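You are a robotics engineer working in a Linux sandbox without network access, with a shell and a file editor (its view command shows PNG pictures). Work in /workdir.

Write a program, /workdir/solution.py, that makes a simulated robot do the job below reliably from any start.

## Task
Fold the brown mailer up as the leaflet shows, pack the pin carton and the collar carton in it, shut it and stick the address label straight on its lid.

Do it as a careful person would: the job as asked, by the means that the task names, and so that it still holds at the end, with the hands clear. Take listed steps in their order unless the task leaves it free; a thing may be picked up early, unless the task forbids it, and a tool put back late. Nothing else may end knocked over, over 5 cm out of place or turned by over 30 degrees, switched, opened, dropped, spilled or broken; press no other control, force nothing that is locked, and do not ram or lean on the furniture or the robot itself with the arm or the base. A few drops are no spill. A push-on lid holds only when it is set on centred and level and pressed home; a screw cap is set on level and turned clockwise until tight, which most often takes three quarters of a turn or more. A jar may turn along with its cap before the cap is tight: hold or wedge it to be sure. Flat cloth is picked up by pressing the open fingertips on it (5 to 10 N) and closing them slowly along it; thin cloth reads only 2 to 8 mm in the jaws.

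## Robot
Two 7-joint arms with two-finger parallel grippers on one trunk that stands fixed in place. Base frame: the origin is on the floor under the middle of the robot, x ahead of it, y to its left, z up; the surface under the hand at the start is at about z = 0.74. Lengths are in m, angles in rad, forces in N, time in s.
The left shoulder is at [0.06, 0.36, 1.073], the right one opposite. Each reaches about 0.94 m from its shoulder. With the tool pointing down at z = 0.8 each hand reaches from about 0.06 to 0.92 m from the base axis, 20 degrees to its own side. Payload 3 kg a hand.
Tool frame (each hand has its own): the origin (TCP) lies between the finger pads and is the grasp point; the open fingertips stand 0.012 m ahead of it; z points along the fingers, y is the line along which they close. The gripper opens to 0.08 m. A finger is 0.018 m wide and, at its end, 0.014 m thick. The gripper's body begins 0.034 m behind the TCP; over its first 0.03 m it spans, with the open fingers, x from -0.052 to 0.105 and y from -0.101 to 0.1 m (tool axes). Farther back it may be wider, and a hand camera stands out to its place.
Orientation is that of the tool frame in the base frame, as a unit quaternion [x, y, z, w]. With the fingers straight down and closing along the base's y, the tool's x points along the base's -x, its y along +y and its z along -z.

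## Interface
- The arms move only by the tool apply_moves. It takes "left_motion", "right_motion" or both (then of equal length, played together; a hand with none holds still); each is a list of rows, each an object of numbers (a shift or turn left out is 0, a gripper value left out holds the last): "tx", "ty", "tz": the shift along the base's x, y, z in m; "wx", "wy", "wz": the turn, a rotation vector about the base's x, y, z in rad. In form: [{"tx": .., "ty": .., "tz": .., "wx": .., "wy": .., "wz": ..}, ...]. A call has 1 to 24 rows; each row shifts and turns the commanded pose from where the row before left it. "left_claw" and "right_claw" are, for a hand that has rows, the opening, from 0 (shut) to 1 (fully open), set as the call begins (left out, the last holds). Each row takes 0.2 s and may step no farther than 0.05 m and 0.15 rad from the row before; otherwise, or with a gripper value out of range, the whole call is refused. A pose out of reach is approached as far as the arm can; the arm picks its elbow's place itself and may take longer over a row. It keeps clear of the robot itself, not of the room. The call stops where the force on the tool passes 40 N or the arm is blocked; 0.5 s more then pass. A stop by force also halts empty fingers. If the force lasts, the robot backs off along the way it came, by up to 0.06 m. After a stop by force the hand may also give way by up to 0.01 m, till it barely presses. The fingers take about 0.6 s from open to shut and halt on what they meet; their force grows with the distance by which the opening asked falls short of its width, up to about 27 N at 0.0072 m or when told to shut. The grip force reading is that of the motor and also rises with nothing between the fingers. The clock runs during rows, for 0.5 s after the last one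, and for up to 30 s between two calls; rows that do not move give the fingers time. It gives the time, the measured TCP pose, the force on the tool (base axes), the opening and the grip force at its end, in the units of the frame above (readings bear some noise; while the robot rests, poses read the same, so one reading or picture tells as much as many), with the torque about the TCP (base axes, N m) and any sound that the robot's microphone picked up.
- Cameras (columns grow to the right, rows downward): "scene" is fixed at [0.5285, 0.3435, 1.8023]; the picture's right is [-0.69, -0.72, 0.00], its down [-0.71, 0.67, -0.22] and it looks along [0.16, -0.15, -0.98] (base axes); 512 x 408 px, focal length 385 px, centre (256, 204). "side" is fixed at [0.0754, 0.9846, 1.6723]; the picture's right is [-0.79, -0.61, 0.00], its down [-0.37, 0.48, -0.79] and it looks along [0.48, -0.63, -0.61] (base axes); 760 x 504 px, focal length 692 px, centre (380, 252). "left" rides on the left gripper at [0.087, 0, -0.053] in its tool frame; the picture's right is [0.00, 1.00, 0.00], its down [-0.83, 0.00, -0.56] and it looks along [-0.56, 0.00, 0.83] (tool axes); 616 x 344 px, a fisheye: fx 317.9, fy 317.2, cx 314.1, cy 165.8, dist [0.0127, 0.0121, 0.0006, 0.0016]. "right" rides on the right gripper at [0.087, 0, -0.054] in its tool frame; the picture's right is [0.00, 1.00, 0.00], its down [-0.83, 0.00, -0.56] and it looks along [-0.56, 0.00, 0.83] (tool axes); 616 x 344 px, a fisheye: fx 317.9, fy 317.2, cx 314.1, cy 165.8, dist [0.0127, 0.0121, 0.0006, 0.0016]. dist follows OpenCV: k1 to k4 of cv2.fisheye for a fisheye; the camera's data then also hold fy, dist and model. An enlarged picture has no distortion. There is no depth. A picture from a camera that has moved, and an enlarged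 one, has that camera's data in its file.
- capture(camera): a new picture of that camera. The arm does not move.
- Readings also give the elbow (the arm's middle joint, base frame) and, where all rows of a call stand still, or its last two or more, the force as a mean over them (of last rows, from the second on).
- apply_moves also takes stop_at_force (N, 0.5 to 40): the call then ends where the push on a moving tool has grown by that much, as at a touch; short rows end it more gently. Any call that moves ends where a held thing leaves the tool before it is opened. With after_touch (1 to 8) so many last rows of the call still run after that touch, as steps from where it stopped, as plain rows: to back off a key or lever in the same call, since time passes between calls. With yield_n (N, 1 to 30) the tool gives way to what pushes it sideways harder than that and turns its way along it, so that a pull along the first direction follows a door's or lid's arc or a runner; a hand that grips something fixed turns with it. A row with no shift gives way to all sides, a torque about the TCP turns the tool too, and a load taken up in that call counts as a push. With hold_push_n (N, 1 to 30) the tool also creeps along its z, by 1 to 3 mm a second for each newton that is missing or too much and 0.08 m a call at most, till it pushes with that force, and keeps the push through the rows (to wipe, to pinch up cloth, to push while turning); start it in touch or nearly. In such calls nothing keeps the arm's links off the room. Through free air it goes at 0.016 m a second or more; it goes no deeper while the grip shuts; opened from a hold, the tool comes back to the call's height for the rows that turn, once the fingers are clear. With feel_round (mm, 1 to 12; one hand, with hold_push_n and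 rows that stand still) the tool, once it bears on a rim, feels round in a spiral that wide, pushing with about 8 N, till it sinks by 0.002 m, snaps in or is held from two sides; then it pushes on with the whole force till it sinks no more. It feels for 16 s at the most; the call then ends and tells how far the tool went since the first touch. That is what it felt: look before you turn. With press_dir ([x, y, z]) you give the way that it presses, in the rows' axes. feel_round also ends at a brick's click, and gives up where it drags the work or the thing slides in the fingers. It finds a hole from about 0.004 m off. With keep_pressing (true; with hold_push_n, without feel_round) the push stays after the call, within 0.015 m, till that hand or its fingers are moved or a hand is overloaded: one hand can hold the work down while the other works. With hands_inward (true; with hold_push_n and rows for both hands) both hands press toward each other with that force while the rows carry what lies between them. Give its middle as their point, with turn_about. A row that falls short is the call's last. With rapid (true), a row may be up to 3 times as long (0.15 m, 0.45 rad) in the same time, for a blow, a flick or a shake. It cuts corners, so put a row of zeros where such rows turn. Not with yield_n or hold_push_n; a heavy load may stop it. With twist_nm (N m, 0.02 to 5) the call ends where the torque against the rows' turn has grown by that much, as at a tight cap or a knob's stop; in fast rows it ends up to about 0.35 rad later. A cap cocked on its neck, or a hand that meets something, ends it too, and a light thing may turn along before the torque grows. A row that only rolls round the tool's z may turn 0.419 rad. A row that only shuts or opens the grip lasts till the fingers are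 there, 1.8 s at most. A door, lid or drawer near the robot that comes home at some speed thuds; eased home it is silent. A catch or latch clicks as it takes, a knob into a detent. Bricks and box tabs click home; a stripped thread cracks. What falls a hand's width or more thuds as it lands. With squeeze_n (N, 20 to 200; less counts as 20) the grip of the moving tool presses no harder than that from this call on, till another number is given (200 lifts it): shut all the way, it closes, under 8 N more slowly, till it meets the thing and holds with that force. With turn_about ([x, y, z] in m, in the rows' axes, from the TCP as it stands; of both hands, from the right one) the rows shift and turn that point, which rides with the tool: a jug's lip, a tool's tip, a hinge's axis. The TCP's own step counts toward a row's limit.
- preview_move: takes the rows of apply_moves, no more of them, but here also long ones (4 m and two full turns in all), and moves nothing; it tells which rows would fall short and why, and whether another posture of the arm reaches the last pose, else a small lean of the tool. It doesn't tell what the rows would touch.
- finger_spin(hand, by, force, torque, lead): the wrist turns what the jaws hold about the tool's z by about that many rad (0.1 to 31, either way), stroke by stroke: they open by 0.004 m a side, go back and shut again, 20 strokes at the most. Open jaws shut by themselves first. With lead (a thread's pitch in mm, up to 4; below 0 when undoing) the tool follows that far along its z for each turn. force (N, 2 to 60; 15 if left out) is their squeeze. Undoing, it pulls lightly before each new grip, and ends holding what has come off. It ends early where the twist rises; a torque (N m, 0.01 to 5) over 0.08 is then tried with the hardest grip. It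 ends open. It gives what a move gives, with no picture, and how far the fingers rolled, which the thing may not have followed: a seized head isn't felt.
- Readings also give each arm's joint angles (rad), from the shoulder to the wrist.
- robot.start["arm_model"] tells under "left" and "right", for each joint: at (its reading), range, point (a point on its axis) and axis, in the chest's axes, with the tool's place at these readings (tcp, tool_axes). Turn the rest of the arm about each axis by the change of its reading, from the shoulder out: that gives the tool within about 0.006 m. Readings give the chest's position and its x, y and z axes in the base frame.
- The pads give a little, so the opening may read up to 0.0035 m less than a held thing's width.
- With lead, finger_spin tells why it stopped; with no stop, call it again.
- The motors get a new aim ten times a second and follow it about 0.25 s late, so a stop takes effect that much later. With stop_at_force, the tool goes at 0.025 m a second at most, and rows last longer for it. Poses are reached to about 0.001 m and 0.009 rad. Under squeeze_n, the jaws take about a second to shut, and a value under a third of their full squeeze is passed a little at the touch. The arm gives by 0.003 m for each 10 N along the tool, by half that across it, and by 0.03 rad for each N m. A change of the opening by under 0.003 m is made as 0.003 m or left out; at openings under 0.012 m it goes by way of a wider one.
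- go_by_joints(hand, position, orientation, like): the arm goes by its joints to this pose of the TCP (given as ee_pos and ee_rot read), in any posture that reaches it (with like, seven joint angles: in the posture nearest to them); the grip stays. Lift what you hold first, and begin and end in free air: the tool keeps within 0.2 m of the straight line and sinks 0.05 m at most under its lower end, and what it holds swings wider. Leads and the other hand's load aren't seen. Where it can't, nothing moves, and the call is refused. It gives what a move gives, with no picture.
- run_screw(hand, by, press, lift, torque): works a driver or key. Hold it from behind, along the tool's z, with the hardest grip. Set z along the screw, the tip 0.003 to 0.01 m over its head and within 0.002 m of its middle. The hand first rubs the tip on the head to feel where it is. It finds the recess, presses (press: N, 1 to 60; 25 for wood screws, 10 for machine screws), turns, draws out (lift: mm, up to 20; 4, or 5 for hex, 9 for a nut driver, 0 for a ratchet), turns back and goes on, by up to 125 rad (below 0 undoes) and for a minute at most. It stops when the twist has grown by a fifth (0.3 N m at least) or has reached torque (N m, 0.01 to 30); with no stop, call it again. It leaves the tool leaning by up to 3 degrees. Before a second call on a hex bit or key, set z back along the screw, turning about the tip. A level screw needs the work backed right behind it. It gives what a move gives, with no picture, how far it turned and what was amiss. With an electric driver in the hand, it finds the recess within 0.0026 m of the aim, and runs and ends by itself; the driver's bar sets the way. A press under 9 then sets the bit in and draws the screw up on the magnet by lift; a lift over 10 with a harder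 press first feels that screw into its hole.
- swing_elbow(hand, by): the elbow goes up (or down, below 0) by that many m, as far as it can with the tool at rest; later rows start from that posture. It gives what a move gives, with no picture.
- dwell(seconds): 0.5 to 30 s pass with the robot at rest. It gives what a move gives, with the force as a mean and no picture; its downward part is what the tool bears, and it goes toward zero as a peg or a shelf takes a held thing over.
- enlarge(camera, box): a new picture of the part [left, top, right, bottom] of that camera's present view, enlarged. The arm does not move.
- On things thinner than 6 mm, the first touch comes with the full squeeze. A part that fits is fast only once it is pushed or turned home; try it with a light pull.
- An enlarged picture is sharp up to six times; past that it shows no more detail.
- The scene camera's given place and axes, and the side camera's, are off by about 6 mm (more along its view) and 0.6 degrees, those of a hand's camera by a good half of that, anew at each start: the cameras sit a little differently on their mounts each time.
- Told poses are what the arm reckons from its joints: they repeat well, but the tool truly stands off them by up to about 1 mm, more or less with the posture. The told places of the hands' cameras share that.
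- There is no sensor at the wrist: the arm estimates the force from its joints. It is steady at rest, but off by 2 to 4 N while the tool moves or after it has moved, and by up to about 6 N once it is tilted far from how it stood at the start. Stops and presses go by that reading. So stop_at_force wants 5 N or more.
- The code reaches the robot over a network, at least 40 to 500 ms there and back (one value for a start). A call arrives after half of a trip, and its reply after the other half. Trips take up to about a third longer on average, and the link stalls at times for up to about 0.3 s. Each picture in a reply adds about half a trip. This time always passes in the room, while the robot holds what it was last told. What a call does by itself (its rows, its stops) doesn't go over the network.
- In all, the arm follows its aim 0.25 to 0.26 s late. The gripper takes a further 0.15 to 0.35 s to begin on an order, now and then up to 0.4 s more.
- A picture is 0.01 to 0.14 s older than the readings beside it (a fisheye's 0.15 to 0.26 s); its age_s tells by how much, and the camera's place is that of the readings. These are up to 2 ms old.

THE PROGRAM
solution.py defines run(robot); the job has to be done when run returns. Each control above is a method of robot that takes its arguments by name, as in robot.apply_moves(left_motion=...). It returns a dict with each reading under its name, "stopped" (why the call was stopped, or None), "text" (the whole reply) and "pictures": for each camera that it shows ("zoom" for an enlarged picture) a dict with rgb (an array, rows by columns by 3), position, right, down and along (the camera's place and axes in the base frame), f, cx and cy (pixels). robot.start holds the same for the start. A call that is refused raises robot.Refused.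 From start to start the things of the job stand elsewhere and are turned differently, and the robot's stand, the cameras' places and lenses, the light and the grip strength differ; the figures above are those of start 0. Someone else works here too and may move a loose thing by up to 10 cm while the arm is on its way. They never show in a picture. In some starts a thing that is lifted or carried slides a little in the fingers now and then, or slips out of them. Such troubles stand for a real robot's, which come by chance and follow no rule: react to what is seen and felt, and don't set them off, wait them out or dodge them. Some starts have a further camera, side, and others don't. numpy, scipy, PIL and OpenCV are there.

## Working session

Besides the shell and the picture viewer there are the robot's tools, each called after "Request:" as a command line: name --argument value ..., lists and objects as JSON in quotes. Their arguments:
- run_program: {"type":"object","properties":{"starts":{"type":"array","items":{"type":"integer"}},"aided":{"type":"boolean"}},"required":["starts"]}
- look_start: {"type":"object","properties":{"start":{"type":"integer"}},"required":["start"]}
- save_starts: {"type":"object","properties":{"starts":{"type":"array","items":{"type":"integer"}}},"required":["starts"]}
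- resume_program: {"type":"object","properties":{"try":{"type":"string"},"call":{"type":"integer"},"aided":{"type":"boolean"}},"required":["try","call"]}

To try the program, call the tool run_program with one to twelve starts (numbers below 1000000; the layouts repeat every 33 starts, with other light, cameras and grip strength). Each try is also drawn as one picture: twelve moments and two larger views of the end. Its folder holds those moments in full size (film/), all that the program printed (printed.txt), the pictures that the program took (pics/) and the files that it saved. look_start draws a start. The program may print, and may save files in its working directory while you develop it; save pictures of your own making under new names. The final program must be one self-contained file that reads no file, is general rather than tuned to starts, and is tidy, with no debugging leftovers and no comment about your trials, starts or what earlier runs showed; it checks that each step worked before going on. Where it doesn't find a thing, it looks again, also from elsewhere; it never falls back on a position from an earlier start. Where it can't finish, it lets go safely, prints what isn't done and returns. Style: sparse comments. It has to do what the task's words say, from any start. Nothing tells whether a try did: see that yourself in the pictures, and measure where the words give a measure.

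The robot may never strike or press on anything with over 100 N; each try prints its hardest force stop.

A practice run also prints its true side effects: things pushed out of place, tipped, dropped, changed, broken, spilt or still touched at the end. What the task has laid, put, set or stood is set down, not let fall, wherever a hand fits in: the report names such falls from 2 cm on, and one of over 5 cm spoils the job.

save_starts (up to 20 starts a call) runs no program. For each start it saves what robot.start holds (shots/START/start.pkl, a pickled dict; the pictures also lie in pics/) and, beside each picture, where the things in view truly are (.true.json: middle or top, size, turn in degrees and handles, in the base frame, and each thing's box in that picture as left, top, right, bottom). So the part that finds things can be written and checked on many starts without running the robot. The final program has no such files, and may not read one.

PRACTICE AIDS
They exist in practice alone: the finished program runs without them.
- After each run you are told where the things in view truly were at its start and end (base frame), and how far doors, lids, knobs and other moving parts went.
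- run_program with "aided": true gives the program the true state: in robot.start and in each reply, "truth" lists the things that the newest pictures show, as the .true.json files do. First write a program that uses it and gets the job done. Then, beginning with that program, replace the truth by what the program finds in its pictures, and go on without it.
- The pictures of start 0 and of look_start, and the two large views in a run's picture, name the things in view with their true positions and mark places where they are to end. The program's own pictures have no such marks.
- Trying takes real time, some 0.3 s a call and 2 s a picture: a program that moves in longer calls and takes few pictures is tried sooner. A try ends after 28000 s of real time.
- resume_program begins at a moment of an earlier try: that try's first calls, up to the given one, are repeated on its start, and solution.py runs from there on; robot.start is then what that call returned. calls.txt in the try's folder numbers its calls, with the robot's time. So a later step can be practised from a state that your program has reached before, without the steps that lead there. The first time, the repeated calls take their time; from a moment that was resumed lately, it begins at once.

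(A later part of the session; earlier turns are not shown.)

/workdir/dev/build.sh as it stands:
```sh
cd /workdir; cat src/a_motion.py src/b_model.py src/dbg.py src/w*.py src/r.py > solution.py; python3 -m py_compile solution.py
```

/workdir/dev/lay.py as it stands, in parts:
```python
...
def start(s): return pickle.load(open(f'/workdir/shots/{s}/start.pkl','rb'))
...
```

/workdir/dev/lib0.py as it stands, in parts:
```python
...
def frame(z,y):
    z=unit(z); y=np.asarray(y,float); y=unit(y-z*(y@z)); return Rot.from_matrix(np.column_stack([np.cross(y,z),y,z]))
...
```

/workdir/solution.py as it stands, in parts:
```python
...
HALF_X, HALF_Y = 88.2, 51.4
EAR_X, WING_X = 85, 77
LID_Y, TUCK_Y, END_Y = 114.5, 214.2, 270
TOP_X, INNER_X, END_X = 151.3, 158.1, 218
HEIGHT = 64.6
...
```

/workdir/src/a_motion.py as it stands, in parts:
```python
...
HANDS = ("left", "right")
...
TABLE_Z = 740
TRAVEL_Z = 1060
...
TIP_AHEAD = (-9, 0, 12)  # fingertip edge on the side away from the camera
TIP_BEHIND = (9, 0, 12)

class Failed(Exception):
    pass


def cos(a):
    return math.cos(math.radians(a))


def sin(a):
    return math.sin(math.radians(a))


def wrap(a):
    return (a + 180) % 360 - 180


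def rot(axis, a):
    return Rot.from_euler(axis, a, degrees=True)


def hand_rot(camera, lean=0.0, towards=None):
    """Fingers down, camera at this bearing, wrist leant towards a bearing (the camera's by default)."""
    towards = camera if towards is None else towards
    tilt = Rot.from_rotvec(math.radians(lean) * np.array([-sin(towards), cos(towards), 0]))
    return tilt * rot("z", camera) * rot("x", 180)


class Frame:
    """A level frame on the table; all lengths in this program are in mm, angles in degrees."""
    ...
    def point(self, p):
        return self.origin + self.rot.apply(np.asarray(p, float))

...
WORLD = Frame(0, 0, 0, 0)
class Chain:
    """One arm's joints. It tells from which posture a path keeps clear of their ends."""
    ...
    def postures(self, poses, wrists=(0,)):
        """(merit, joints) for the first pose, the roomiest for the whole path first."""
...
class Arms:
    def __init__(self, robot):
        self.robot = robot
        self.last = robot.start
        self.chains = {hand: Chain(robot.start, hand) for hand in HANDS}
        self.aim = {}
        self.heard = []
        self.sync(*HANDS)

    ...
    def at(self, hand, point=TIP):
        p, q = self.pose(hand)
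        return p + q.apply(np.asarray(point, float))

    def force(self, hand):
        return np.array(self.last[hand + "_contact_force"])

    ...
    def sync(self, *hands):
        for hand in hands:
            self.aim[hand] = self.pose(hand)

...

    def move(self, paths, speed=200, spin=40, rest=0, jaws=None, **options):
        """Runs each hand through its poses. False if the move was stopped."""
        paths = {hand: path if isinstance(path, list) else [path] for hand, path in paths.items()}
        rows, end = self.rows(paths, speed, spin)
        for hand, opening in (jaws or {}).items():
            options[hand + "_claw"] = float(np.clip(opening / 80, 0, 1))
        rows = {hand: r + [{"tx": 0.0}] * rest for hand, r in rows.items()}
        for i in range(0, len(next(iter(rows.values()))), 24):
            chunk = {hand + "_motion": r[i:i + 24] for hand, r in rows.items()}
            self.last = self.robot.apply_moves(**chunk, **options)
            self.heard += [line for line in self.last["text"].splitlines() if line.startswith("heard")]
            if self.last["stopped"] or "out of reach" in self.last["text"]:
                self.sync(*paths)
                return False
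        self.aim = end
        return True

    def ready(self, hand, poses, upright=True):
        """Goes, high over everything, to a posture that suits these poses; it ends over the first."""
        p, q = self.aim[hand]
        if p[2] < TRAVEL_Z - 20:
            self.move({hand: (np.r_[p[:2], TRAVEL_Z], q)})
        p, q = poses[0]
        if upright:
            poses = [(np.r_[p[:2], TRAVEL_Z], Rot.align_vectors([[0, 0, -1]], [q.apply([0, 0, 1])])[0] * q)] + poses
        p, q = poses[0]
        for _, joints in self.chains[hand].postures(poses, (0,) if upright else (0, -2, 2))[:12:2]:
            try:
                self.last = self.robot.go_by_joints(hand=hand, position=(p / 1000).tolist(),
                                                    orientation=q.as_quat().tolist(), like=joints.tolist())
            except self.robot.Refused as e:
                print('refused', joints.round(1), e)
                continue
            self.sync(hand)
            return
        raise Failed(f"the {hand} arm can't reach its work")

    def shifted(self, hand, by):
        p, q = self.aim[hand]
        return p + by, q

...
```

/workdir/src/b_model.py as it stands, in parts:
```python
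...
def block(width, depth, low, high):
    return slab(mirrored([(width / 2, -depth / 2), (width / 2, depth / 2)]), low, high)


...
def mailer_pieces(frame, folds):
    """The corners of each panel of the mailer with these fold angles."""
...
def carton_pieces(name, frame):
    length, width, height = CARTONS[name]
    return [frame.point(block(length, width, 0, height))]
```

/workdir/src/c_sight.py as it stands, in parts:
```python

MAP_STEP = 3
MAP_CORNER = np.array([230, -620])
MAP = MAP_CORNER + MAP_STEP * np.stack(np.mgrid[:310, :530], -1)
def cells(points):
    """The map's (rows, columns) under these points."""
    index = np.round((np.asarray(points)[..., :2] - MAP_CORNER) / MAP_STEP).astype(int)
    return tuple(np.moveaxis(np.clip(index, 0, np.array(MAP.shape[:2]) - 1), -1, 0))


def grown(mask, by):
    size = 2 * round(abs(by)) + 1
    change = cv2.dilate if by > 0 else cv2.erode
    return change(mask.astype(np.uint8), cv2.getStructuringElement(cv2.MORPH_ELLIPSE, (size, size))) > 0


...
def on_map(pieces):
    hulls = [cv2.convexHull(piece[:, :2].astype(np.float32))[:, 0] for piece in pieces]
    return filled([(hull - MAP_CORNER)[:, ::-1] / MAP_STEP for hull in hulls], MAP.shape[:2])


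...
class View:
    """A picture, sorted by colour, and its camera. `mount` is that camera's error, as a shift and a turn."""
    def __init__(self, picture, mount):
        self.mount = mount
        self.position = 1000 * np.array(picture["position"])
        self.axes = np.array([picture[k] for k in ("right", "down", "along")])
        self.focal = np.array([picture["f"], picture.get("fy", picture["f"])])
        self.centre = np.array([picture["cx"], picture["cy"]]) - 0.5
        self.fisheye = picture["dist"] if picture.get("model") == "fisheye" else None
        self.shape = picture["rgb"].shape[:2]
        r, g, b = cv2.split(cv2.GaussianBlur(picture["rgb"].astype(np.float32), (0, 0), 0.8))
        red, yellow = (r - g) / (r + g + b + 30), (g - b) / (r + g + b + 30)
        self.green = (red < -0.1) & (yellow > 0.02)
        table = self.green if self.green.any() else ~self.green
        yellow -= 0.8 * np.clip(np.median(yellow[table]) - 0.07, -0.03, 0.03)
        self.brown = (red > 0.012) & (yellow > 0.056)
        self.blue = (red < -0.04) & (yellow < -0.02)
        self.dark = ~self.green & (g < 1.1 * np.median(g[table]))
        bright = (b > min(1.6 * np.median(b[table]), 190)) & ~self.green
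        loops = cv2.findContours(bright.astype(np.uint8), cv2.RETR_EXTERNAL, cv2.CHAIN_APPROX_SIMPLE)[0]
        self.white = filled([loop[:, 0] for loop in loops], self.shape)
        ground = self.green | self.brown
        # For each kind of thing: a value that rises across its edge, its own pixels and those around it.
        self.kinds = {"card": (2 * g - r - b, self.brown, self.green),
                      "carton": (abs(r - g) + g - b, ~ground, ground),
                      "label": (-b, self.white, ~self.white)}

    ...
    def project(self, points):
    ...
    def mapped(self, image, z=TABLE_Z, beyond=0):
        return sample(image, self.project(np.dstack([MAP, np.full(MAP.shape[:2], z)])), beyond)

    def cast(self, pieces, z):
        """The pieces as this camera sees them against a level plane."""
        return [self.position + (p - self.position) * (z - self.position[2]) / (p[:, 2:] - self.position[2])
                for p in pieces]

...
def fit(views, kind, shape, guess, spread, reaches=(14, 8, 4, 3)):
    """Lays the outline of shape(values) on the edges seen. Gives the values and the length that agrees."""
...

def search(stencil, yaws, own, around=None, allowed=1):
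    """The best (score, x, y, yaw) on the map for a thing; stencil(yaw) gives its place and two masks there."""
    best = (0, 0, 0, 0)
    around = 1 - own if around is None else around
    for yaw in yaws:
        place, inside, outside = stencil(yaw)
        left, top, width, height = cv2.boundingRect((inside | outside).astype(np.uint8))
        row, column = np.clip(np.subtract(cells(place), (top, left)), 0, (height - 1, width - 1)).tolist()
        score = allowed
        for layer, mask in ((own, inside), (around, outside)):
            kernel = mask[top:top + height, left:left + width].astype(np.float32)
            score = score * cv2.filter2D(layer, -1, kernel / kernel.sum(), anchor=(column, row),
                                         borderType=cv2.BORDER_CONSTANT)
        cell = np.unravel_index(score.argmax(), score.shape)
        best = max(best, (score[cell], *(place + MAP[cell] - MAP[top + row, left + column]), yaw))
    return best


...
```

```bash
cd /workdir; rm src/w*.py; python3 - <<'E'
p='src/a_motion.py'; s=open(p).read()
s=s.replace('''class Failed(Exception):
    pass
''','''class Failed(Exception):
    """The job can't go on."""


class Mishap(Exception):
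    """A step went wrong and may be tried again."""
''')
s=s[:s.index("    def move(self, paths")]+'''    def move(self, paths, speed=200, spin=40, rest=0, jaws=None, **options):
        """Runs each hand through its poses. False if the move was stopped."""
        paths = {hand: path if isinstance(path, list) else [path] for hand, path in paths.items()}
        rows, end = self.rows(paths, speed, spin)
        for hand, opening in (jaws or {}).items():
            options[hand + "_claw"] = float(np.clip(opening / 80, 0, 1))
        rows = {hand: r + [{"tx": 0.0}] * rest for hand, r in rows.items()}
        for i in range(0, len(next(iter(rows.values()))), 24):
            chunk = {hand + "_motion": r[i:i + 24] for hand, r in rows.items()}
            self.last = self.robot.apply_moves(**chunk, **options)
            self.clicks += sum(line.startswith("heard") and "click" in line for line in self.last["text"].splitlines())
            if self.last["stopped"] or "out of reach" in self.last["text"]:
                self.sync(*paths)
                return False
        self.aim = end
        return True

    def go(self, hand, path, jaws=None, **options):
        """A move that has to go through. Card that springs out of the jaws ends a call, but does no harm."""
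        path = path if isinstance(path, list) else [path]
        for _ in range(4):
            if self.move({hand: path}, jaws=None if jaws is None else {hand: jaws}, **options):
                return
            if "left the tool" not in (self.last["stopped"] or "") or hand in self.laden:
                break
            path = path[np.argmin([np.linalg.norm(p - self.aim[hand][0]) for p, _ in path]):]
        raise Mishap(f"the {hand} hand was stopped")

    def entry(self, hand, pose):
        """A pose with the fingers down, high over this one and within easy reach."""
        p, q = pose
        shoulder = 1000 * self.chains[hand].points[0][:2]
        out = p[:2] - shoulder
        return (np.r_[shoulder + out * min(1, 690 / np.linalg.norm(out)), TRAVEL_Z],
                Rot.align_vectors([[0, 0, -1]], [q.apply([0, 0, 1])])[0] * q)

    def ready(self, hand, poses, level=False):
        """Goes, high over everything, to a posture that suits these poses; it ends over the first.

        With level, the hand works lying down and goes straight to the first pose, with its wrist either way up.
        """
        p, q = self.aim[hand]
        if p[2] < TRAVEL_Z - 40:
            self.move({hand: (self.entry(hand, (p, q))[0], q)})
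        if not level and poses[0][0][2] < TRAVEL_Z - 20:
            poses = [self.entry(hand, poses[0])] + poses
        p, q = poses[0]
        for _, joints in self.chains[hand].postures(poses, (0, -2, 2) if level else (0,))[:12:2]:
            try:
                self.last = self.robot.go_by_joints(hand=hand, position=(p / 1000).tolist(),
                                                    orientation=q.as_quat().tolist(), like=joints.tolist())
            except self.robot.Refused:
                continue
            self.sync(hand)
            return
        raise Mishap(f"the {hand} arm can't reach its work")

    def reaches(self, hand, poses):
        return bool(self.chains[hand].postures([self.entry(hand, poses[0])] + poses))

    def shifted(self, hand, by):
        p, q = self.aim[hand]
        return p + by, q

    def open(self, hand, opening):
        self.laden.discard(hand)
        self.move({hand: self.aim[hand]}, rest=4, jaws={hand: opening})
        self.sync(hand)

    def pinch(self, hand):
        self.go(hand, self.aim[hand], rest=7, jaws=0, squeeze_n=20)
        return self.width(hand)

    def wait(self, seconds):
        self.last = self.robot.dwell(seconds=seconds)

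    def touch_down(self, hand, depth, level):
        """Sinks until the hand bears on something, which has to be at about this level."""
        self.sync(hand)
        for _ in range(3):
            if self.move({hand: self.shifted(hand, [0, 0, -depth])}, speed=10, stop_at_force=6):
                break
            lowest = min(self.at(hand, edge)[2] for edge in (TIP_AHEAD, TIP_BEHIND))
            if lowest < level + 2.2:
                return
            depth = lowest - level + 5
        raise Mishap(f"the {hand} hand didn't land where it should")

    def press(self, hand, force):
        self.move({hand: self.aim[hand]}, rest=8, hold_push_n=force, keep_pressing=True, press_dir=[0, 0, -1])

    def rise(self, hand, by):
        self.sync(hand)
        self.move({hand: self.shifted(hand, [0, 0, by])}, speed=100)

    def withdraw(self, hand):
        """Lets go of whatever the hand pinches and backs out along its fingers."""
        self.sync(hand)
        if self.aim[hand][0][2] < TRAVEL_Z - 40:
            self.open(hand, max(self.width(hand) + 12, 30))
            self.move({hand: self.shifted(hand, self.aim[hand][1].apply([0, 0, -70]))}, speed=60)
'''
s=s.replace("        self.heard = []\n","        self.clicks = 0\n        self.laden = set()\n")
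open(p,'w').write(s)

p='src/c_sight.py'; s=open(p).read()
s=s.replace('''        self.green = (red < -0.1) & (yellow > 0.02)
        table = self.green if self.green.any() else ~self.green
        yellow -= 0.8 * np.clip(np.median(yellow[table]) - 0.07, -0.03, 0.03)
''','''        table = (red < -0.1) & (yellow > 0.02)
        table = table if table.any() else ~table
        yellow -= 0.8 * np.clip(np.median(yellow[table]) - 0.07, -0.03, 0.03)
        self.green = (red < -0.06) & (yellow > 0.01)
''')
s=s[:s.index("def search(")]+'''def search(view, z, yaws, stencil, place, radius, own, around, allowed=1):
    """The best (score, x, y, yaw) within radius of a place; stencil(frame) gives the thing's mask and its rim's."""
    best = (0, *place, 0)
    allowed = allowed * (np.linalg.norm(MAP - place, axis=2) < radius)
    layers = view.mapped(own, z), view.mapped(around, z)
    for yaw in yaws:
        masks = stencil(Frame(*place, TABLE_Z, yaw))
        left, top, width, height = cv2.boundingRect((masks[0] | masks[1]).astype(np.uint8))
        row, column = np.clip(np.subtract(cells(place), (top, left)), 0, (height - 1, width - 1)).tolist()
        score = allowed
        for layer, mask in zip(layers, masks):
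            kernel = mask[top:top + height, left:left + width].astype(np.float32)
            score = score * cv2.filter2D(layer, -1, kernel / max(kernel.sum(), 1), anchor=(column, row),
                                         borderType=cv2.BORDER_CONSTANT)
        cell = np.unravel_index(score.argmax(), score.shape)
        best = max(best, (score[cell], *(place + MAP[cell] - MAP[top + row, left + column]), yaw))
    return best


def frame_at(values, z=TABLE_Z):
    return Frame(values[0], values[1], z, values[2])


def spot_mailer(view, folds, near=None):
    """(score, x, y, yaw), roughly."""
    def stencil(frame):
        inside = on_map(view.cast(mailer_pieces(frame, folds), TABLE_Z))
        return inside, grown(inside, 8) & ~inside

    if near is None:
        return search(view, TABLE_Z, range(-180, 180, 4), stencil, np.array([650, 50]), 500, view.brown, ~view.brown)
    yaws = near.yaw + np.arange(-36, 37, 4)
    return search(view, TABLE_Z, yaws, stencil, near.origin[:2], 160, view.brown, ~view.brown)


def measure_mailer(views, folds, near):
    """The mailer's frame and fold angles, from rough ones, and the area that they leave unexplained."""
    _, *place = max(spot_mailer(view, folds, near) for view in views)
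    names = list(folds)

    def shape(values):
        return mailer_pieces(frame_at(values), dict(zip(names, values[3:])))

    spread = [50, 50, 20] + [1 if name[0] in ("outer", "top") else 4 for name in names]
    values, length = fit(views, "card", shape, place + list(folds.values()), np.array(spread), (24, 14, 8, 4, 3))
    misfit = np.mean([view.misfit(shape(values)) for view in views])
    return frame_at(values), dict(zip(names, values[3:])), misfit if length > 300 else math.inf


def spot_carton(view, name, near=None, radius=160):
    """The carton's frame, or None."""
    def stencil(frame):
        inside = on_map(view.cast(carton_pieces(name, frame), z))
        return inside, grown(inside, 6) & ~grown(inside, 3)

    z = TABLE_Z + 10
    ground = view.green | view.brown
    blue = cv2.blur(view.mapped(view.blue, z), (21, 21)) > 0.03
    place, radius = (np.array([650, 400]), 600) if near is None else (near.origin[:2], radius)
    score, *values = search(view, z, range(0, 180, 10), stencil, place, radius, ~ground, ground,
                            blue == (name == "collar carton"))
    if score > 0.75:
        values, length = fit([view], "carton", lambda v: carton_pieces(name, frame_at(v)), values,
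                             np.array([20, 20, 20]), (10, 6, 3))
        if length > 110:
            return frame_at(values)
    return None


def spot_label(view, near=None):
    """The frame of the label on its feeder, with y from the free end to the feeder, or None."""
    def stencil(frame):
        inside = on_map([frame.point(block(*LABEL, 0, 0))])
        return inside, on_map([frame.point(block(*FEEDER[:2], 0, 0) + [0, LABEL_TO_FEEDER, 0])]) & ~grown(inside, 1)

    z = TABLE_Z + FEEDER[2]
    place, radius = (np.array([650, -200]), 420) if near is None else (near.origin[:2], 160)
    score, *values = search(view, z, range(-180, 180, 8), stencil, place, radius, view.white, view.dark)
    if score > 0.65:
        values, length = fit([view], "label", lambda v: [frame_at(v, z).point(block(*LABEL, 0, 0))], values,
                             np.array([20, 20, 20]), (8, 5, 3))
        if length > 110:
            return frame_at(values, z)
    return None


class Eyes:
    def __init__(self, robot):
        self.robot = robot
        self.mounts = np.zeros((len(CAMERAS), 6))
        self.scene = self.view("scene")

    def view(self, camera):
        return View(self.robot.capture(camera=camera)["pictures"][camera], self.mounts[CAMERAS.index(camera)])

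    def close_up(self, point, radius):
        """The scene camera's picture, enlarged about this point."""
        height, width = self.scene.shape
        half = radius * self.scene.focal[0] / np.linalg.norm(point - self.scene.position)
        middle = np.clip(self.scene.project(point), 20, (width - 20, height - 20))
        box = np.clip(np.r_[middle - half, middle + half], 0, (width, height) * 2)
        picture = self.robot.enlarge(camera="scene", box=box.astype(int).tolist())["pictures"]["zoom"]
        return View(picture, self.scene.mount)

    def calibrate(self, views, blank):
        """Takes the cameras' errors from their views of the flat blank, and gives its frame."""
        def shape(values):
            self.mounts[:] = values[3:].reshape(-1, 6)
            return mailer_pieces(frame_at(values), {})

        guess = np.r_[blank.origin[:2], blank.yaw, np.zeros(self.mounts.size)]
        spread = np.r_[50, 50, 20, [6, 6, 10, 0.6, 0.6, 0.6], [3, 3, 3, 0.35, 0.35, 0.35] * 2]
        values, length = fit(views, "card", shape, guess, spread, (24, 14, 8, 4, 3))
        return frame_at(values) if length > 1500 else None
'''
s=s.replace("MAP_STEP = 3\n",'CAMERAS = ("scene",) + HANDS\nMAP_STEP = 3\n')
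open(p,'w').write(s)
E
cat > src/d_plan.py <<'E'


def rectangle(x0, x1, y0, y1):
    return np.array([(x0, y0, 0), (x1, y0, 0), (x1, y1, 0), (x0, y1, 0)], float)


def rim(pieces, step=15):
    """Points along the outlines of these pieces, seen from above."""
    points = []
    for piece in pieces:
        hull = cv2.convexHull(piece[:, :2].astype(np.float32))[:, 0]
        for a, b in zip(hull, np.roll(hull, -1, 0)):
            points += list(np.linspace(a, b, 2 + int(np.linalg.norm(b - a) / step))[:-1])
    return np.array(points) @ [1, 1j]


def placed(points, places):
    """Points (as complex numbers) of a frame at each of these (x, y, yaw)."""
    places = np.asarray(places, float)
    return (places[..., :2] @ [1, 1j])[..., None] + np.exp(1j * np.radians(places[..., 2:])) * points


def place_of(frame):
    return np.r_[frame.origin[:2], frame.yaw]


FLAT_BLANK = mailer_pieces(WORLD, {})
HAND_RIM = rim([rectangle(-32, 32, -100, 100), rectangle(-52, 105, -20, 20)])

# What the mailer and the hands take up while the long walls are raised, and after that.
FIRST_ROOM = rim(FLAT_BLANK + [rectangle(-105, 105, -245, 0)])
SECOND_ROOM = rim([rectangle(-275, 275, -130, 140), rectangle(-345, 345, -85, -35)])


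class Table:
    """The table's front edge, and how far each spot is from the things that have to stay where they are."""

    def __init__(self, views, loose):
        green = np.max([view.mapped(view.green) for view in views], 0) > 0.5
        parts, sizes = cv2.connectedComponentsWithStats(grown(green, -2).astype(np.uint8))[1:3]
        top = grown(parts == 1 + sizes[1:, cv2.CC_STAT_AREA].argmax(), 2)
        self.edge = np.percentile(MAP[top.argmax(0), 0, 0][top.any(0)], 25)
        taken = ~top & ~grown(on_map(loose), 5) & (MAP[..., 0] > self.edge + 20)
        taken = grown(grown(taken, -4), 4).astype(np.uint8)
        self.room = MAP_STEP * (cv2.distanceTransform(1 - taken, cv2.DIST_L2, 5)
                                - cv2.distanceTransform(taken, cv2.DIST_L2, 5))

    def clearance(self, points, places):
        spots = placed(points, places)
        return self.room[cells(np.stack([spots.real, spots.imag], -1))].min(-1)

    def work_place(self, room, yaw, xs, y):
        """The frame, as near as may be to the first of xs and to y, at which this much room is free."""
        places = np.array([(x, side, yaw) for x in xs for side in np.arange(-60, 330, 10)])
        cost = (np.hypot(places[:, 0] - xs[0], places[:, 1] - y)
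                + np.maximum(20 - self.clearance(room, places), 0) ** 2)
        return frame_at(places[cost.argmin()])

    def route(self, pieces, pivot, start, goal):
        """Places along a way from start to goal: over to a roomy spot, round about the pivot, and on."""
        def line(a, b):
            length = np.linalg.norm((np.subtract(b, a)) * [1, 1, 3])
            return np.linspace(a, b, 2 + int(length / 12))[1:]

        points, first, last = rim(pieces) - 1j * pivot, start.point([0, pivot, 0])[:2], goal.point([0, pivot, 0])[:2]
        spots = [first, last] + [(x, y) for x in self.edge + np.arange(130, 300, 20) for y in range(-100, 400, 25)]
        turn = wrap(goal.yaw - start.yaw)
        ways = [np.vstack([[(*first, start.yaw)], line((*first, start.yaw), (*spot, start.yaw)),
                           line((*spot, start.yaw), (*spot, yaw)), line((*spot, yaw), (*last, yaw))])
                for spot in spots if spot[0] > self.edge + 75
                for yaw in {start.yaw + turn, start.yaw + turn - 360 * np.sign(turn) * (abs(turn) > 120)}]
        way = min(ways, key=lambda w: len(w) + (np.maximum(20 - self.clearance(points, w), 0) ** 2).sum() / 40)
        origins = placed(np.array([-1j * pivot]), way)[:, 0]
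        return np.c_[origins.real, origins.imag, way[:, 2]]
E
cat > src/e_steps.py <<'E'


SIDE_HAND = {1: "right", -1: "left"}

# Inner corners of the blank: x, y and the way out of them. Two opposite ones hold it on all sides.
NOOK_PAIRS = [((s * 133, 53.5, s, 1), (-s * 133, -53.5, -s, -1)) for s in (1, -1)] + [
    ((s * 72.7, 209, s, 1), (-s * 133, -53.5, -s, -1)) for s in (1, -1)]


def in_nook(nook, place, camera, gap):
    """Where the shut fingers stand in a nook of the blank."""
    x, y, out_x, out_y = nook
    along, across = abs(cos(camera - place[2])), abs(sin(camera - place[2]))
    return frame_at(place).point([x + out_x * (9 * along + 14 * across + gap),
                                  y + out_y * (9 * across + 14 * along + gap), 0])


def best_cage(arms, table, way):
    """The nooks for each hand and the hands' bearing that take the blank farthest, and that part of the way."""
    options = []
    for pair in NOOK_PAIRS:
        for nooks in (dict(zip(HANDS, pair)), dict(zip(HANDS, pair[::-1]))):
            for camera in (180, 150, 210, 120, 240):
                tips = {hand: np.array([in_nook(nooks[hand], place, camera, 4)[:2] for place in way]) for hand in HANDS}
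                spare = [(tips["left"] - tips["right"])[:, 1] / 4]
                for hand, xy in tips.items():
                    spare.append(CAGE_REACH - np.linalg.norm(xy - 1000 * arms.chains[hand].points[0][:2], axis=1))
                    spare.append(table.clearance(HAND_RIM, np.c_[xy, np.full(len(xy), camera)]))
                spare = np.minimum.accumulate(np.min(spare, 0))
                count = int((spare > 0).sum())
                if count > 1 and min(tips[hand][0, 0] for hand in HANDS) > table.edge + 5:
                    options.append((count + min(spare[count - 1], 50) / 10 - abs(camera - 180) / 30, count, nooks, camera))
    if not options:
        raise Failed("the hands find no hold on the blank")
    _, count, nooks, camera = max(options, key=lambda option: option[0])
    return nooks, camera, way[:count]


def slide_blank(arms, nooks, camera, way, unmoved):
    def pose(hand, place, gap, z):
        return WORLD.pose(np.r_[in_nook(nooks[hand], place, camera, gap)[:2], z], hand_rot(camera))

    for hand in HANDS:
        arms.ready(hand, [pose(hand, way[0], 6, TABLE_Z + 80)] + [pose(hand, p, 2, TABLE_Z) for p in way[::4]])
        arms.go(hand, pose(hand, way[0], 6, TABLE_Z + 80), jaws=0, rest=1)
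    unmoved()
    level = {}
    for hand in HANDS:
        arms.go(hand, pose(hand, way[0], 6, TABLE_Z + 8), speed=100, rest=1)
        arms.touch_down(hand, 14, TABLE_Z)
        level[hand] = arms.at(hand)[2] + 1.3
        arms.go(hand, pose(hand, way[0], 6, level[hand]))
    arms.move({hand: pose(hand, way[0], 1.5, level[hand]) for hand in HANDS}, speed=20)
    if arms.move({hand: [pose(hand, place, 1.5, level[hand]) for place in way] for hand in HANDS},
                 speed=25, stop_at_force=10):
        arms.move({hand: pose(hand, way[-1], 5, level[hand] + 1) for hand in HANDS}, speed=20)
    arms.move({hand: arms.shifted(hand, [0, 0, 100]) for hand in HANDS}, speed=100)


def hold_down(arms, hand, pose_at, force, opening, unmoved):
    """Presses the blank to the table; pose_at(z) is the hand's pose at that height."""
    arms.ready(hand, [pose_at(130), pose_at(3)])
    arms.go(hand, pose_at(130), jaws=opening, rest=1)
    unmoved()
    arms.go(hand, pose_at(9), rest=1)
    arms.touch_down(hand, 12, TABLE_Z + 3)
    arms.press(hand, force)


def lift_edge(arms, hand, hinge, end, pose_at):
    """Raises a flat panel by friction on its cut edge, then gets the fingertips under it.

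    pose_at(out, z, lean) is the pose with the fingertips' edge that far out from the box's middle.
    """
    def on_arc(beyond, a):
        r = end - hinge + beyond
        return pose_at(hinge + r * cos(a), level + r * sin(a), 0)

    def under(a, lean, depth, overlap):
        r = end - hinge - overlap
        return pose_at(hinge + r * cos(a) - depth * sin(lean), 1.5 + r * sin(a) - depth * cos(lean), lean)

    arms.go(hand, pose_at(end + 6, 7, 0), speed=100, rest=1)
    arms.touch_down(hand, 13, TABLE_Z)
    level = arms.at(hand)[2] - TABLE_Z + 0.3
    arms.go(hand, [on_arc(3, 0), on_arc(-6.5, 0)], speed=10, rest=1)
    arms.go(hand, [on_arc(-6.5, a) for a in range(7, 43, 7)], speed=15, rest=3)
    arms.go(hand, [on_arc(19, 42), pose_at(end + 9, 25, 15), under(12, 15, 9, -7)], speed=50)
    arms.go(hand, [under(12, 15, 9, 4.5), under(20, 25, 10, 4.5), under(30, 30, 12, 3.5), under(38, 30, 15, 2.5)],
            speed=20)


def overfold(arms, hand, behind, first):
    """Card springs back, so a wall is pushed far past upright and held there."""
    arms.go(hand, [behind(a) for a in range(first, 141, 10)], speed=40)
    arms.go(hand, [behind(a) for a in range(144, 157, 3)], speed=15)
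    arms.wait(4)
    arms.go(hand, [behind(a) for a in range(150, 69, -10)], speed=40)


def fold_front(arms, box, unmoved):
    def pose_at(out, z, lean):
        return box.pose([0, -out, z], hand_rot(-90, lean), TIP_AHEAD)

    def behind(a):
        lean = np.interp(a, [30, 60, 90, 150], [30, 45, 50, 35])
        return pose_at(HALF_Y + 50 * cos(a) + 1.5 * sin(a), 1.5 + 50 * sin(a) - 1.5 * cos(a), lean)

    hold_down(arms, "left", lambda z: box.pose([0, 44, z], hand_rot(90, 30), TIP_BEHIND), 25, 60, unmoved)
    arms.ready("right", [pose_at(125, 100, 0), pose_at(125, 0, 0), behind(40), behind(90), behind(156)])
    arms.go("right", pose_at(125, 100, 0), jaws=48)
    lift_edge(arms, "right", HALF_Y, FRONT_Y, pose_at)
    overfold(arms, "right", behind, 40)
    arms.go("right", [pose_at(100, 60, 40), pose_at(110, 130, 0)])
    arms.rise("left", 100)


def fold_back(arms, box, unmoved):
    """The tuck and the lid are lifted first; the fingers then pass under them to the back wall."""
    def pose_at(out, z, lean):
        return box.pose([0, out, z], hand_rot(90, lean), TIP_AHEAD)

    def behind(a):
        lean = np.interp(a, [90, 150], [50, 35])
        return pose_at(HALF_Y + 52 * cos(a) + 1.5 * sin(a), 1.5 + 52 * sin(a) - 1.5 * cos(a), lean)

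    swing = [pose_at(*p) for p in ((242, 49, 35), (220, 101, 40), (168, 156, 45), (116, 181, 45))]
    round_under = [pose_at(*p) for p in ((170, 158, 45), (225, 120, 45), (245, 100, 45), (240, 47, 45), (185, 28, 45),
                                         (120, 30, 46), (95, 38, 50), (70, 50, 52))]
    hold_down(arms, "right", lambda z: box.pose([-156, 0, z], hand_rot(180, 30), TIP_BEHIND), 30, 70, unmoved)
    arms.ready("left", [pose_at(280, 100, 0), pose_at(280, 0, 0)] + swing + round_under + [behind(156)])
    arms.go("left", pose_at(280, 100, 0), jaws=40)
    lift_edge(arms, "left", TUCK_Y, END_Y, pose_at)
    arms.go("left", swing, speed=70)
    arms.wait(3)
    arms.go("left", round_under, speed=60)
    overfold(arms, "left", behind, 80)
    arms.go("left", [pose_at(170, 70, 45), pose_at(200, 150, 0)])
    arms.rise("right", 100)


def wall_pinch(box, s, z, lean):
    return box.pose([s * 52, -HALF_Y - 1, z], hand_rot(90 - 90 * s, lean))


def pinch_wall(arms, hand, over, pose, thickness, unmoved, then=()):
    arms.ready(hand, [over, pose, *then])
    arms.go(hand, over, jaws=38, rest=1)
    unmoved()
    arms.go(hand, pose, speed=80, rest=1)
    if not thickness - 3 < arms.pinch(hand) < thickness + 4:
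        raise Mishap("the fingers missed the wall")


def hold_front(arms, box, s, unmoved, lean=35, then=()):
    """Takes the front wall from its end on side s."""
    pinch_wall(arms, SIDE_HAND[s], wall_pinch(box, s, 130, lean), wall_pinch(box, s, 48, lean), 4, unmoved, then)


def leave_wall(arms, hand, away=(0, 0, 60)):
    arms.open(hand, 34)
    arms.go(hand, arms.shifted(hand, away))


def drag_box(arms, box, way, unmoved):
    path = [wall_pinch(frame_at(place), -1, 48.5, 0) for place in way]
    hold_front(arms, box, -1, unmoved, 0, path[::4])
    arms.go("left", path, speed=60, spin=25, rest=2)
    leave_wall(arms, "left")


def start_back_ear(arms, box, s):
    """Pushes the back ear out from under the lid's wing, where an upright hand can't get at it."""
    def pose(out, y, z=28):
        return box.pose([s * out, y, z], hand_rot(90 - 90 * s, 40, 90 - 105 * s), TIP_AHEAD)

    hand = SIDE_HAND[s]
    arms.ready(hand, [pose(190, 36, 130), pose(114, 36), pose(104, -6)])
    arms.go(hand, pose(190, 36, 130), jaws=80)
    arms.go(hand, [pose(150, 36), pose(114, 36)], speed=80)
    arms.go(hand, pose(114, 20), speed=30)
    arms.go(hand, [pose(112, 8), pose(104, -8), pose(98, -12)], speed=30, jaws=40)
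    arms.wait(3)
    arms.go(hand, [pose(112, 5), pose(150, 5), pose(190, 0, 130)], speed=80)


def fold_ear(arms, box, s, end):
    """end is 1 for the back ear and -1 for the front ear."""
    def behind(a):
        lean = np.interp(a, [25, 60, 90], [28, 22, 16]) if end > 0 else 0
        off = 1.5 + 7 * abs(sin(a)) + 9 * abs(cos(a))
        tip = [s * (EAR_X + 37 * cos(a) + off * sin(a)), end * (HALF_Y + 1 - 37 * sin(a) + off * cos(a)), 28 + 4 * end]
        return box.pose(tip, hand_rot(-90, lean), (0, s * 47, 12))

    def beside(a, out, y, z):
        p, q = behind(a)
        return p + box.rot.apply([s * out, y, z]), q

    hand = SIDE_HAND[s]
    first, peak = (25, 155) if end > 0 else (-35, 147)
    arms.ready(hand, [beside(first, 30, -20, 100)] + [behind(a) for a in (first, 60, 100, peak)])
    arms.go(hand, beside(first, 30, -20, 100), jaws=80)
    arms.go(hand, [beside(first, 25 * (end > 0), 0, 0), behind(first)], speed=80)
    arms.go(hand, [behind(a) for a in np.linspace(first, peak, 14)], speed=40)
    arms.wait(4)
    arms.go(hand, [behind(a) for a in range(peak - 15, 59, -15)], speed=50)
    arms.go(hand, beside(60, 30, -20 * (end > 0), 110))


def fold_ears(arms, box, s, unmoved):
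    hold_front(arms, box, -s, unmoved)
    start_back_ear(arms, box, s)
    fold_ear(arms, box, s, 1)
    fold_ear(arms, box, s, -1)
    leave_wall(arms, SIDE_HAND[-s])


def raise_side(arms, box, s, unmoved):
    def pose_at(out, z, lean):
        return box.pose([s * out, -60, z], hand_rot(90 - 90 * s, lean), TIP_AHEAD)

    def behind(a):
        return pose_at(HALF_X + 116 * cos(a), 1.5 + 116 * sin(a), np.interp(a, [20, 50], [33, 45]))

    hand, holder = SIDE_HAND[s], SIDE_HAND[-s]
    hold_front(arms, box, -s, unmoved)
    arms.press(holder, 20)
    arms.ready(hand, [pose_at(230, 100, 0), pose_at(230, 5, 0), pose_at(205, 25, 30), behind(60), behind(105)])
    arms.go(hand, pose_at(230, 100, 0), jaws=64)
    lift_edge(arms, hand, INNER_X - 2, END_X, pose_at)
    arms.go(hand, [behind(a) for a in np.linspace(20, 104, 9)], speed=60)
    arms.wait(3)
    arms.go(hand, [behind(a) for a in (90, 75, 60, 45)] + [pose_at(215, 110, 40)], speed=70)
    leave_wall(arms, holder)


def square_back(arms, box, s):
    """Draws the back wall upright by the tuck, so that its ear lies fully inside the side wall."""
    def pose(y, z):
        return box.pose([s * 50, y, z], hand_rot(90 - 90 * s))

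    hand = SIDE_HAND[s]
    arms.ready(hand, [pose(68, 250), pose(-8, 195)])
    arms.go(hand, [pose(68, 250), pose(68, 195)], jaws=80, speed=100)
    arms.go(hand, pose(-8, 195), speed=60, rest=3)
    arms.go(hand, pose(45, 195), speed=25)
    arms.go(hand, pose(45, 260))


def astride(box, s, inner, z, opening):
    """The jaws across side wall s, with the inner pad this far from the box's middle."""
    return box.pose([s * (inner + opening / 2), -8, z], hand_rot(-90))


def roll_side(arms, box, s, lean_back, unmoved):
    """Rolls the upright side over the ears and down into the box."""
    def behind(a):
        return astride(box, s, 85 - 36 * sin(a) + np.interp(a, [70, 90], [15.5, 0]), 68 + 36 * cos(a), 80)

    hand, holder = SIDE_HAND[s], SIDE_HAND[-s]
    hold_front(arms, box, -s, unmoved)
    arms.press(holder, 20)
    if lean_back:
        square_back(arms, box, s)
    arms.ready(hand, [astride(box, s, 200, 200, 80), behind(90), astride(box, s, 80, 24, 10)])
    arms.go(hand, [astride(box, s, 200, 200, 80), astride(box, s, 200, 95, 80)], jaws=80)
    arms.go(hand, [astride(box, s, 150, 104, 80), behind(0)], speed=50)
    arms.go(hand, [behind(a) for a in range(15, 91, 15)], speed=30)
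    leave_wall(arms, holder, box.rot.apply([-s * 80, 0, 100]))
    for inner, z, opening in ((50, 66, 52), (52, 45, 52), (56, 30, 40), (68, 24, 24)):
        arms.go(hand, astride(box, s, inner, z, opening), speed=25, jaws=opening)
    seat_tab(arms, box, s)


def seat_tab(arms, box, s):
    """Squeezes the two layers together and pushes the inner one down until its tab clicks into the slot."""
    hand, clicks = SIDE_HAND[s], arms.clicks
    arms.go(hand, astride(box, s, 72, 27, 19), speed=25, jaws=19, rest=1)
    for _ in range(3):
        arms.go(hand, astride(box, s, 77.8, 27, 14), speed=20, jaws=14, rest=3)
        arms.go(hand, astride(box, s, 80, 27, 10), speed=20, jaws=0, rest=7, squeeze_n=20)
        for z in (17, 12, 8, 4):
            arms.move({hand: astride(box, s, 80, z, 10)}, speed=10, rest=2)
            if arms.clicks > clicks or arms.force(hand)[2] > 30:
                break
        if arms.clicks > clicks:
            break
    arms.go(hand, astride(box, s, 65, 14, 40), speed=20, jaws=40, rest=2)
    arms.go(hand, astride(box, s, 65, 130, 40))


def fold_wing(arms, box, s, unmoved):
    def radius(a):
        return np.interp(a, [90, 150], [36, 30])

    def behind(a, opening, r=None):
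        r = r or radius(a)
        y = HALF_Y + 1 - r * sin(a) + 1.5 * cos(a) + np.interp(a, [70, 110], [14, 0]) + opening / 2
        return box.pose([s * (WING_X + r * cos(a) + 5.5 * sin(a)), y, 112], hand_rot(90 - 90 * s, 65))

    hand, holder = SIDE_HAND[s], SIDE_HAND[-s]
    pinch_wall(arms, holder, box.pose([-s * 84.8, -45, 110], hand_rot(-90, 20)),
               box.pose([-s * 84.8, -30, 48], hand_rot(-90, 20)), 9, unmoved)
    arms.press(holder, 15)
    p, q = behind(-15, 70, 100)
    over = p + [0, 0, 60], q
    arms.ready(hand, [over, behind(-15, 70), behind(90, 70), behind(160, 20)])
    arms.go(hand, over, jaws=70)
    arms.go(hand, behind(-25, 70), speed=100)
    arms.go(hand, [behind(a, 70) for a in range(-10, 111, 15)], speed=40)
    for a in (125, 140, 150, 160):
        opening = radius(a) * sin(a) + (13 if a < 145 else 5)
        arms.go(hand, behind(a, opening), speed=30, jaws=opening, rest=2)
    arms.wait(4)
    arms.go(hand, behind(130, 45), speed=30, jaws=45)
    arms.go(hand, [behind(a, 70) for a in (110, 85, 70)], speed=50, jaws=70)
    arms.go(hand, arms.shifted(hand, box.rot.apply([s * 80, 0, 60])))
    leave_wall(arms, holder, box.rot.apply([0, -20, 60]))


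def ridge(lid):
    """(y, z) of the crease between the lid and the tuck."""
    return np.array([HALF_Y + 0.5 - (TUCK_Y - LID_Y) * sin(lid), HEIGHT + (TUCK_Y - LID_Y) * cos(lid)])


def over_lid(box, y, z):
    return box.pose([0, y, z], hand_rot(180))


def fold_tuck(arms, box, unmoved):
    """The palm bears on the tuck's edge, so the lid stays upright."""
    def palm_on_edge(tuck, above=0):
        lid = np.interp(tuck, [17, 85], [0, 5])
        y, z = ridge(lid) + (END_Y - TUCK_Y - 2) * np.array([-sin(lid + tuck), cos(lid + tuck)])
        return over_lid(box, y + 26, z + 1.5 * sin(lid + tuck) - 46 + above)

    arms.ready("left", [palm_on_edge(17, 70), palm_on_edge(85)])
    arms.go("left", palm_on_edge(17, 70), jaws=80, rest=1)
    unmoved()
    arms.go("left", palm_on_edge(17, 10), speed=100, rest=1)
    arms.go("left", [palm_on_edge(a) for a in np.linspace(17, 85, 12)], speed=25)
    arms.wait(4)
    arms.go("left", [palm_on_edge(a) for a in (70, 55, 40)], speed=50)
    arms.rise("left", 60)


def shut_lid(arms, box, unmoved):
    """The fingers straddle the ridge: one swings the lid down, the other keeps the tuck bent past the front wall."""
    def roof(lid, opening):
        front = 66 - lid
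        depth = (opening - 1.5 / cos(front) - 1.5 / cos(lid)) / (sin(front) / cos(front) + sin(lid) / cos(lid))
        y, z = ridge(lid)
        return over_lid(box, y + (depth * sin(lid) + 1.5) / cos(lid) - opening / 2, z - depth)

    y, z = ridge(0) - [6, 0]
    arms.ready("left", [over_lid(box, y, z + 60), roof(30, 38), over_lid(box, -42, 58)])
    arms.go("left", over_lid(box, y, z + 60), jaws=42, rest=2)
    unmoved()
    arms.go("left", over_lid(box, y, z - 7), speed=30)
    for low, high, opening in ((3, 30, 38), (34, 42, 44), (45, 50, 52), (53, 74, 60)):
        arms.go("left", [roof(a, opening) for a in np.linspace(low, high, 6)], speed=30, jaws=opening)
    for y, z, opening in ((-30, 76, 60), (-36, 72, 44), (-42, 68, 32), (-42, 58, 32)):
        arms.go("left", over_lid(box, y, z), speed=15, rest=1, jaws=opening)
    arms.wait(5)
    arms.go("left", over_lid(box, -42, 90), speed=20)
E
python3 - <<'E'
import sys,pickle
for f in ('a_motion','b_model'): exec(open(f'/workdir/src/{f}.py').read())
S=pickle.load(open('/workdir/shots/18/start.pkl','rb')); C=Chain(S,'left')
for z in (740,820,1048):
  for b in (120,180,240):
    ok=[r for r in range(600,900,10) if C.postures([WORLD.pose([60+r*cos(-10),360+r*sin(-10),z],hand_rot(b))])]
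    print(z,b,max(ok))
E
```

```text
740 120 790
740 180 790
740 240 790
820 120 800
820 180 800
820 240 800
1048 120 780
1048 180 780
1048 240 780
```

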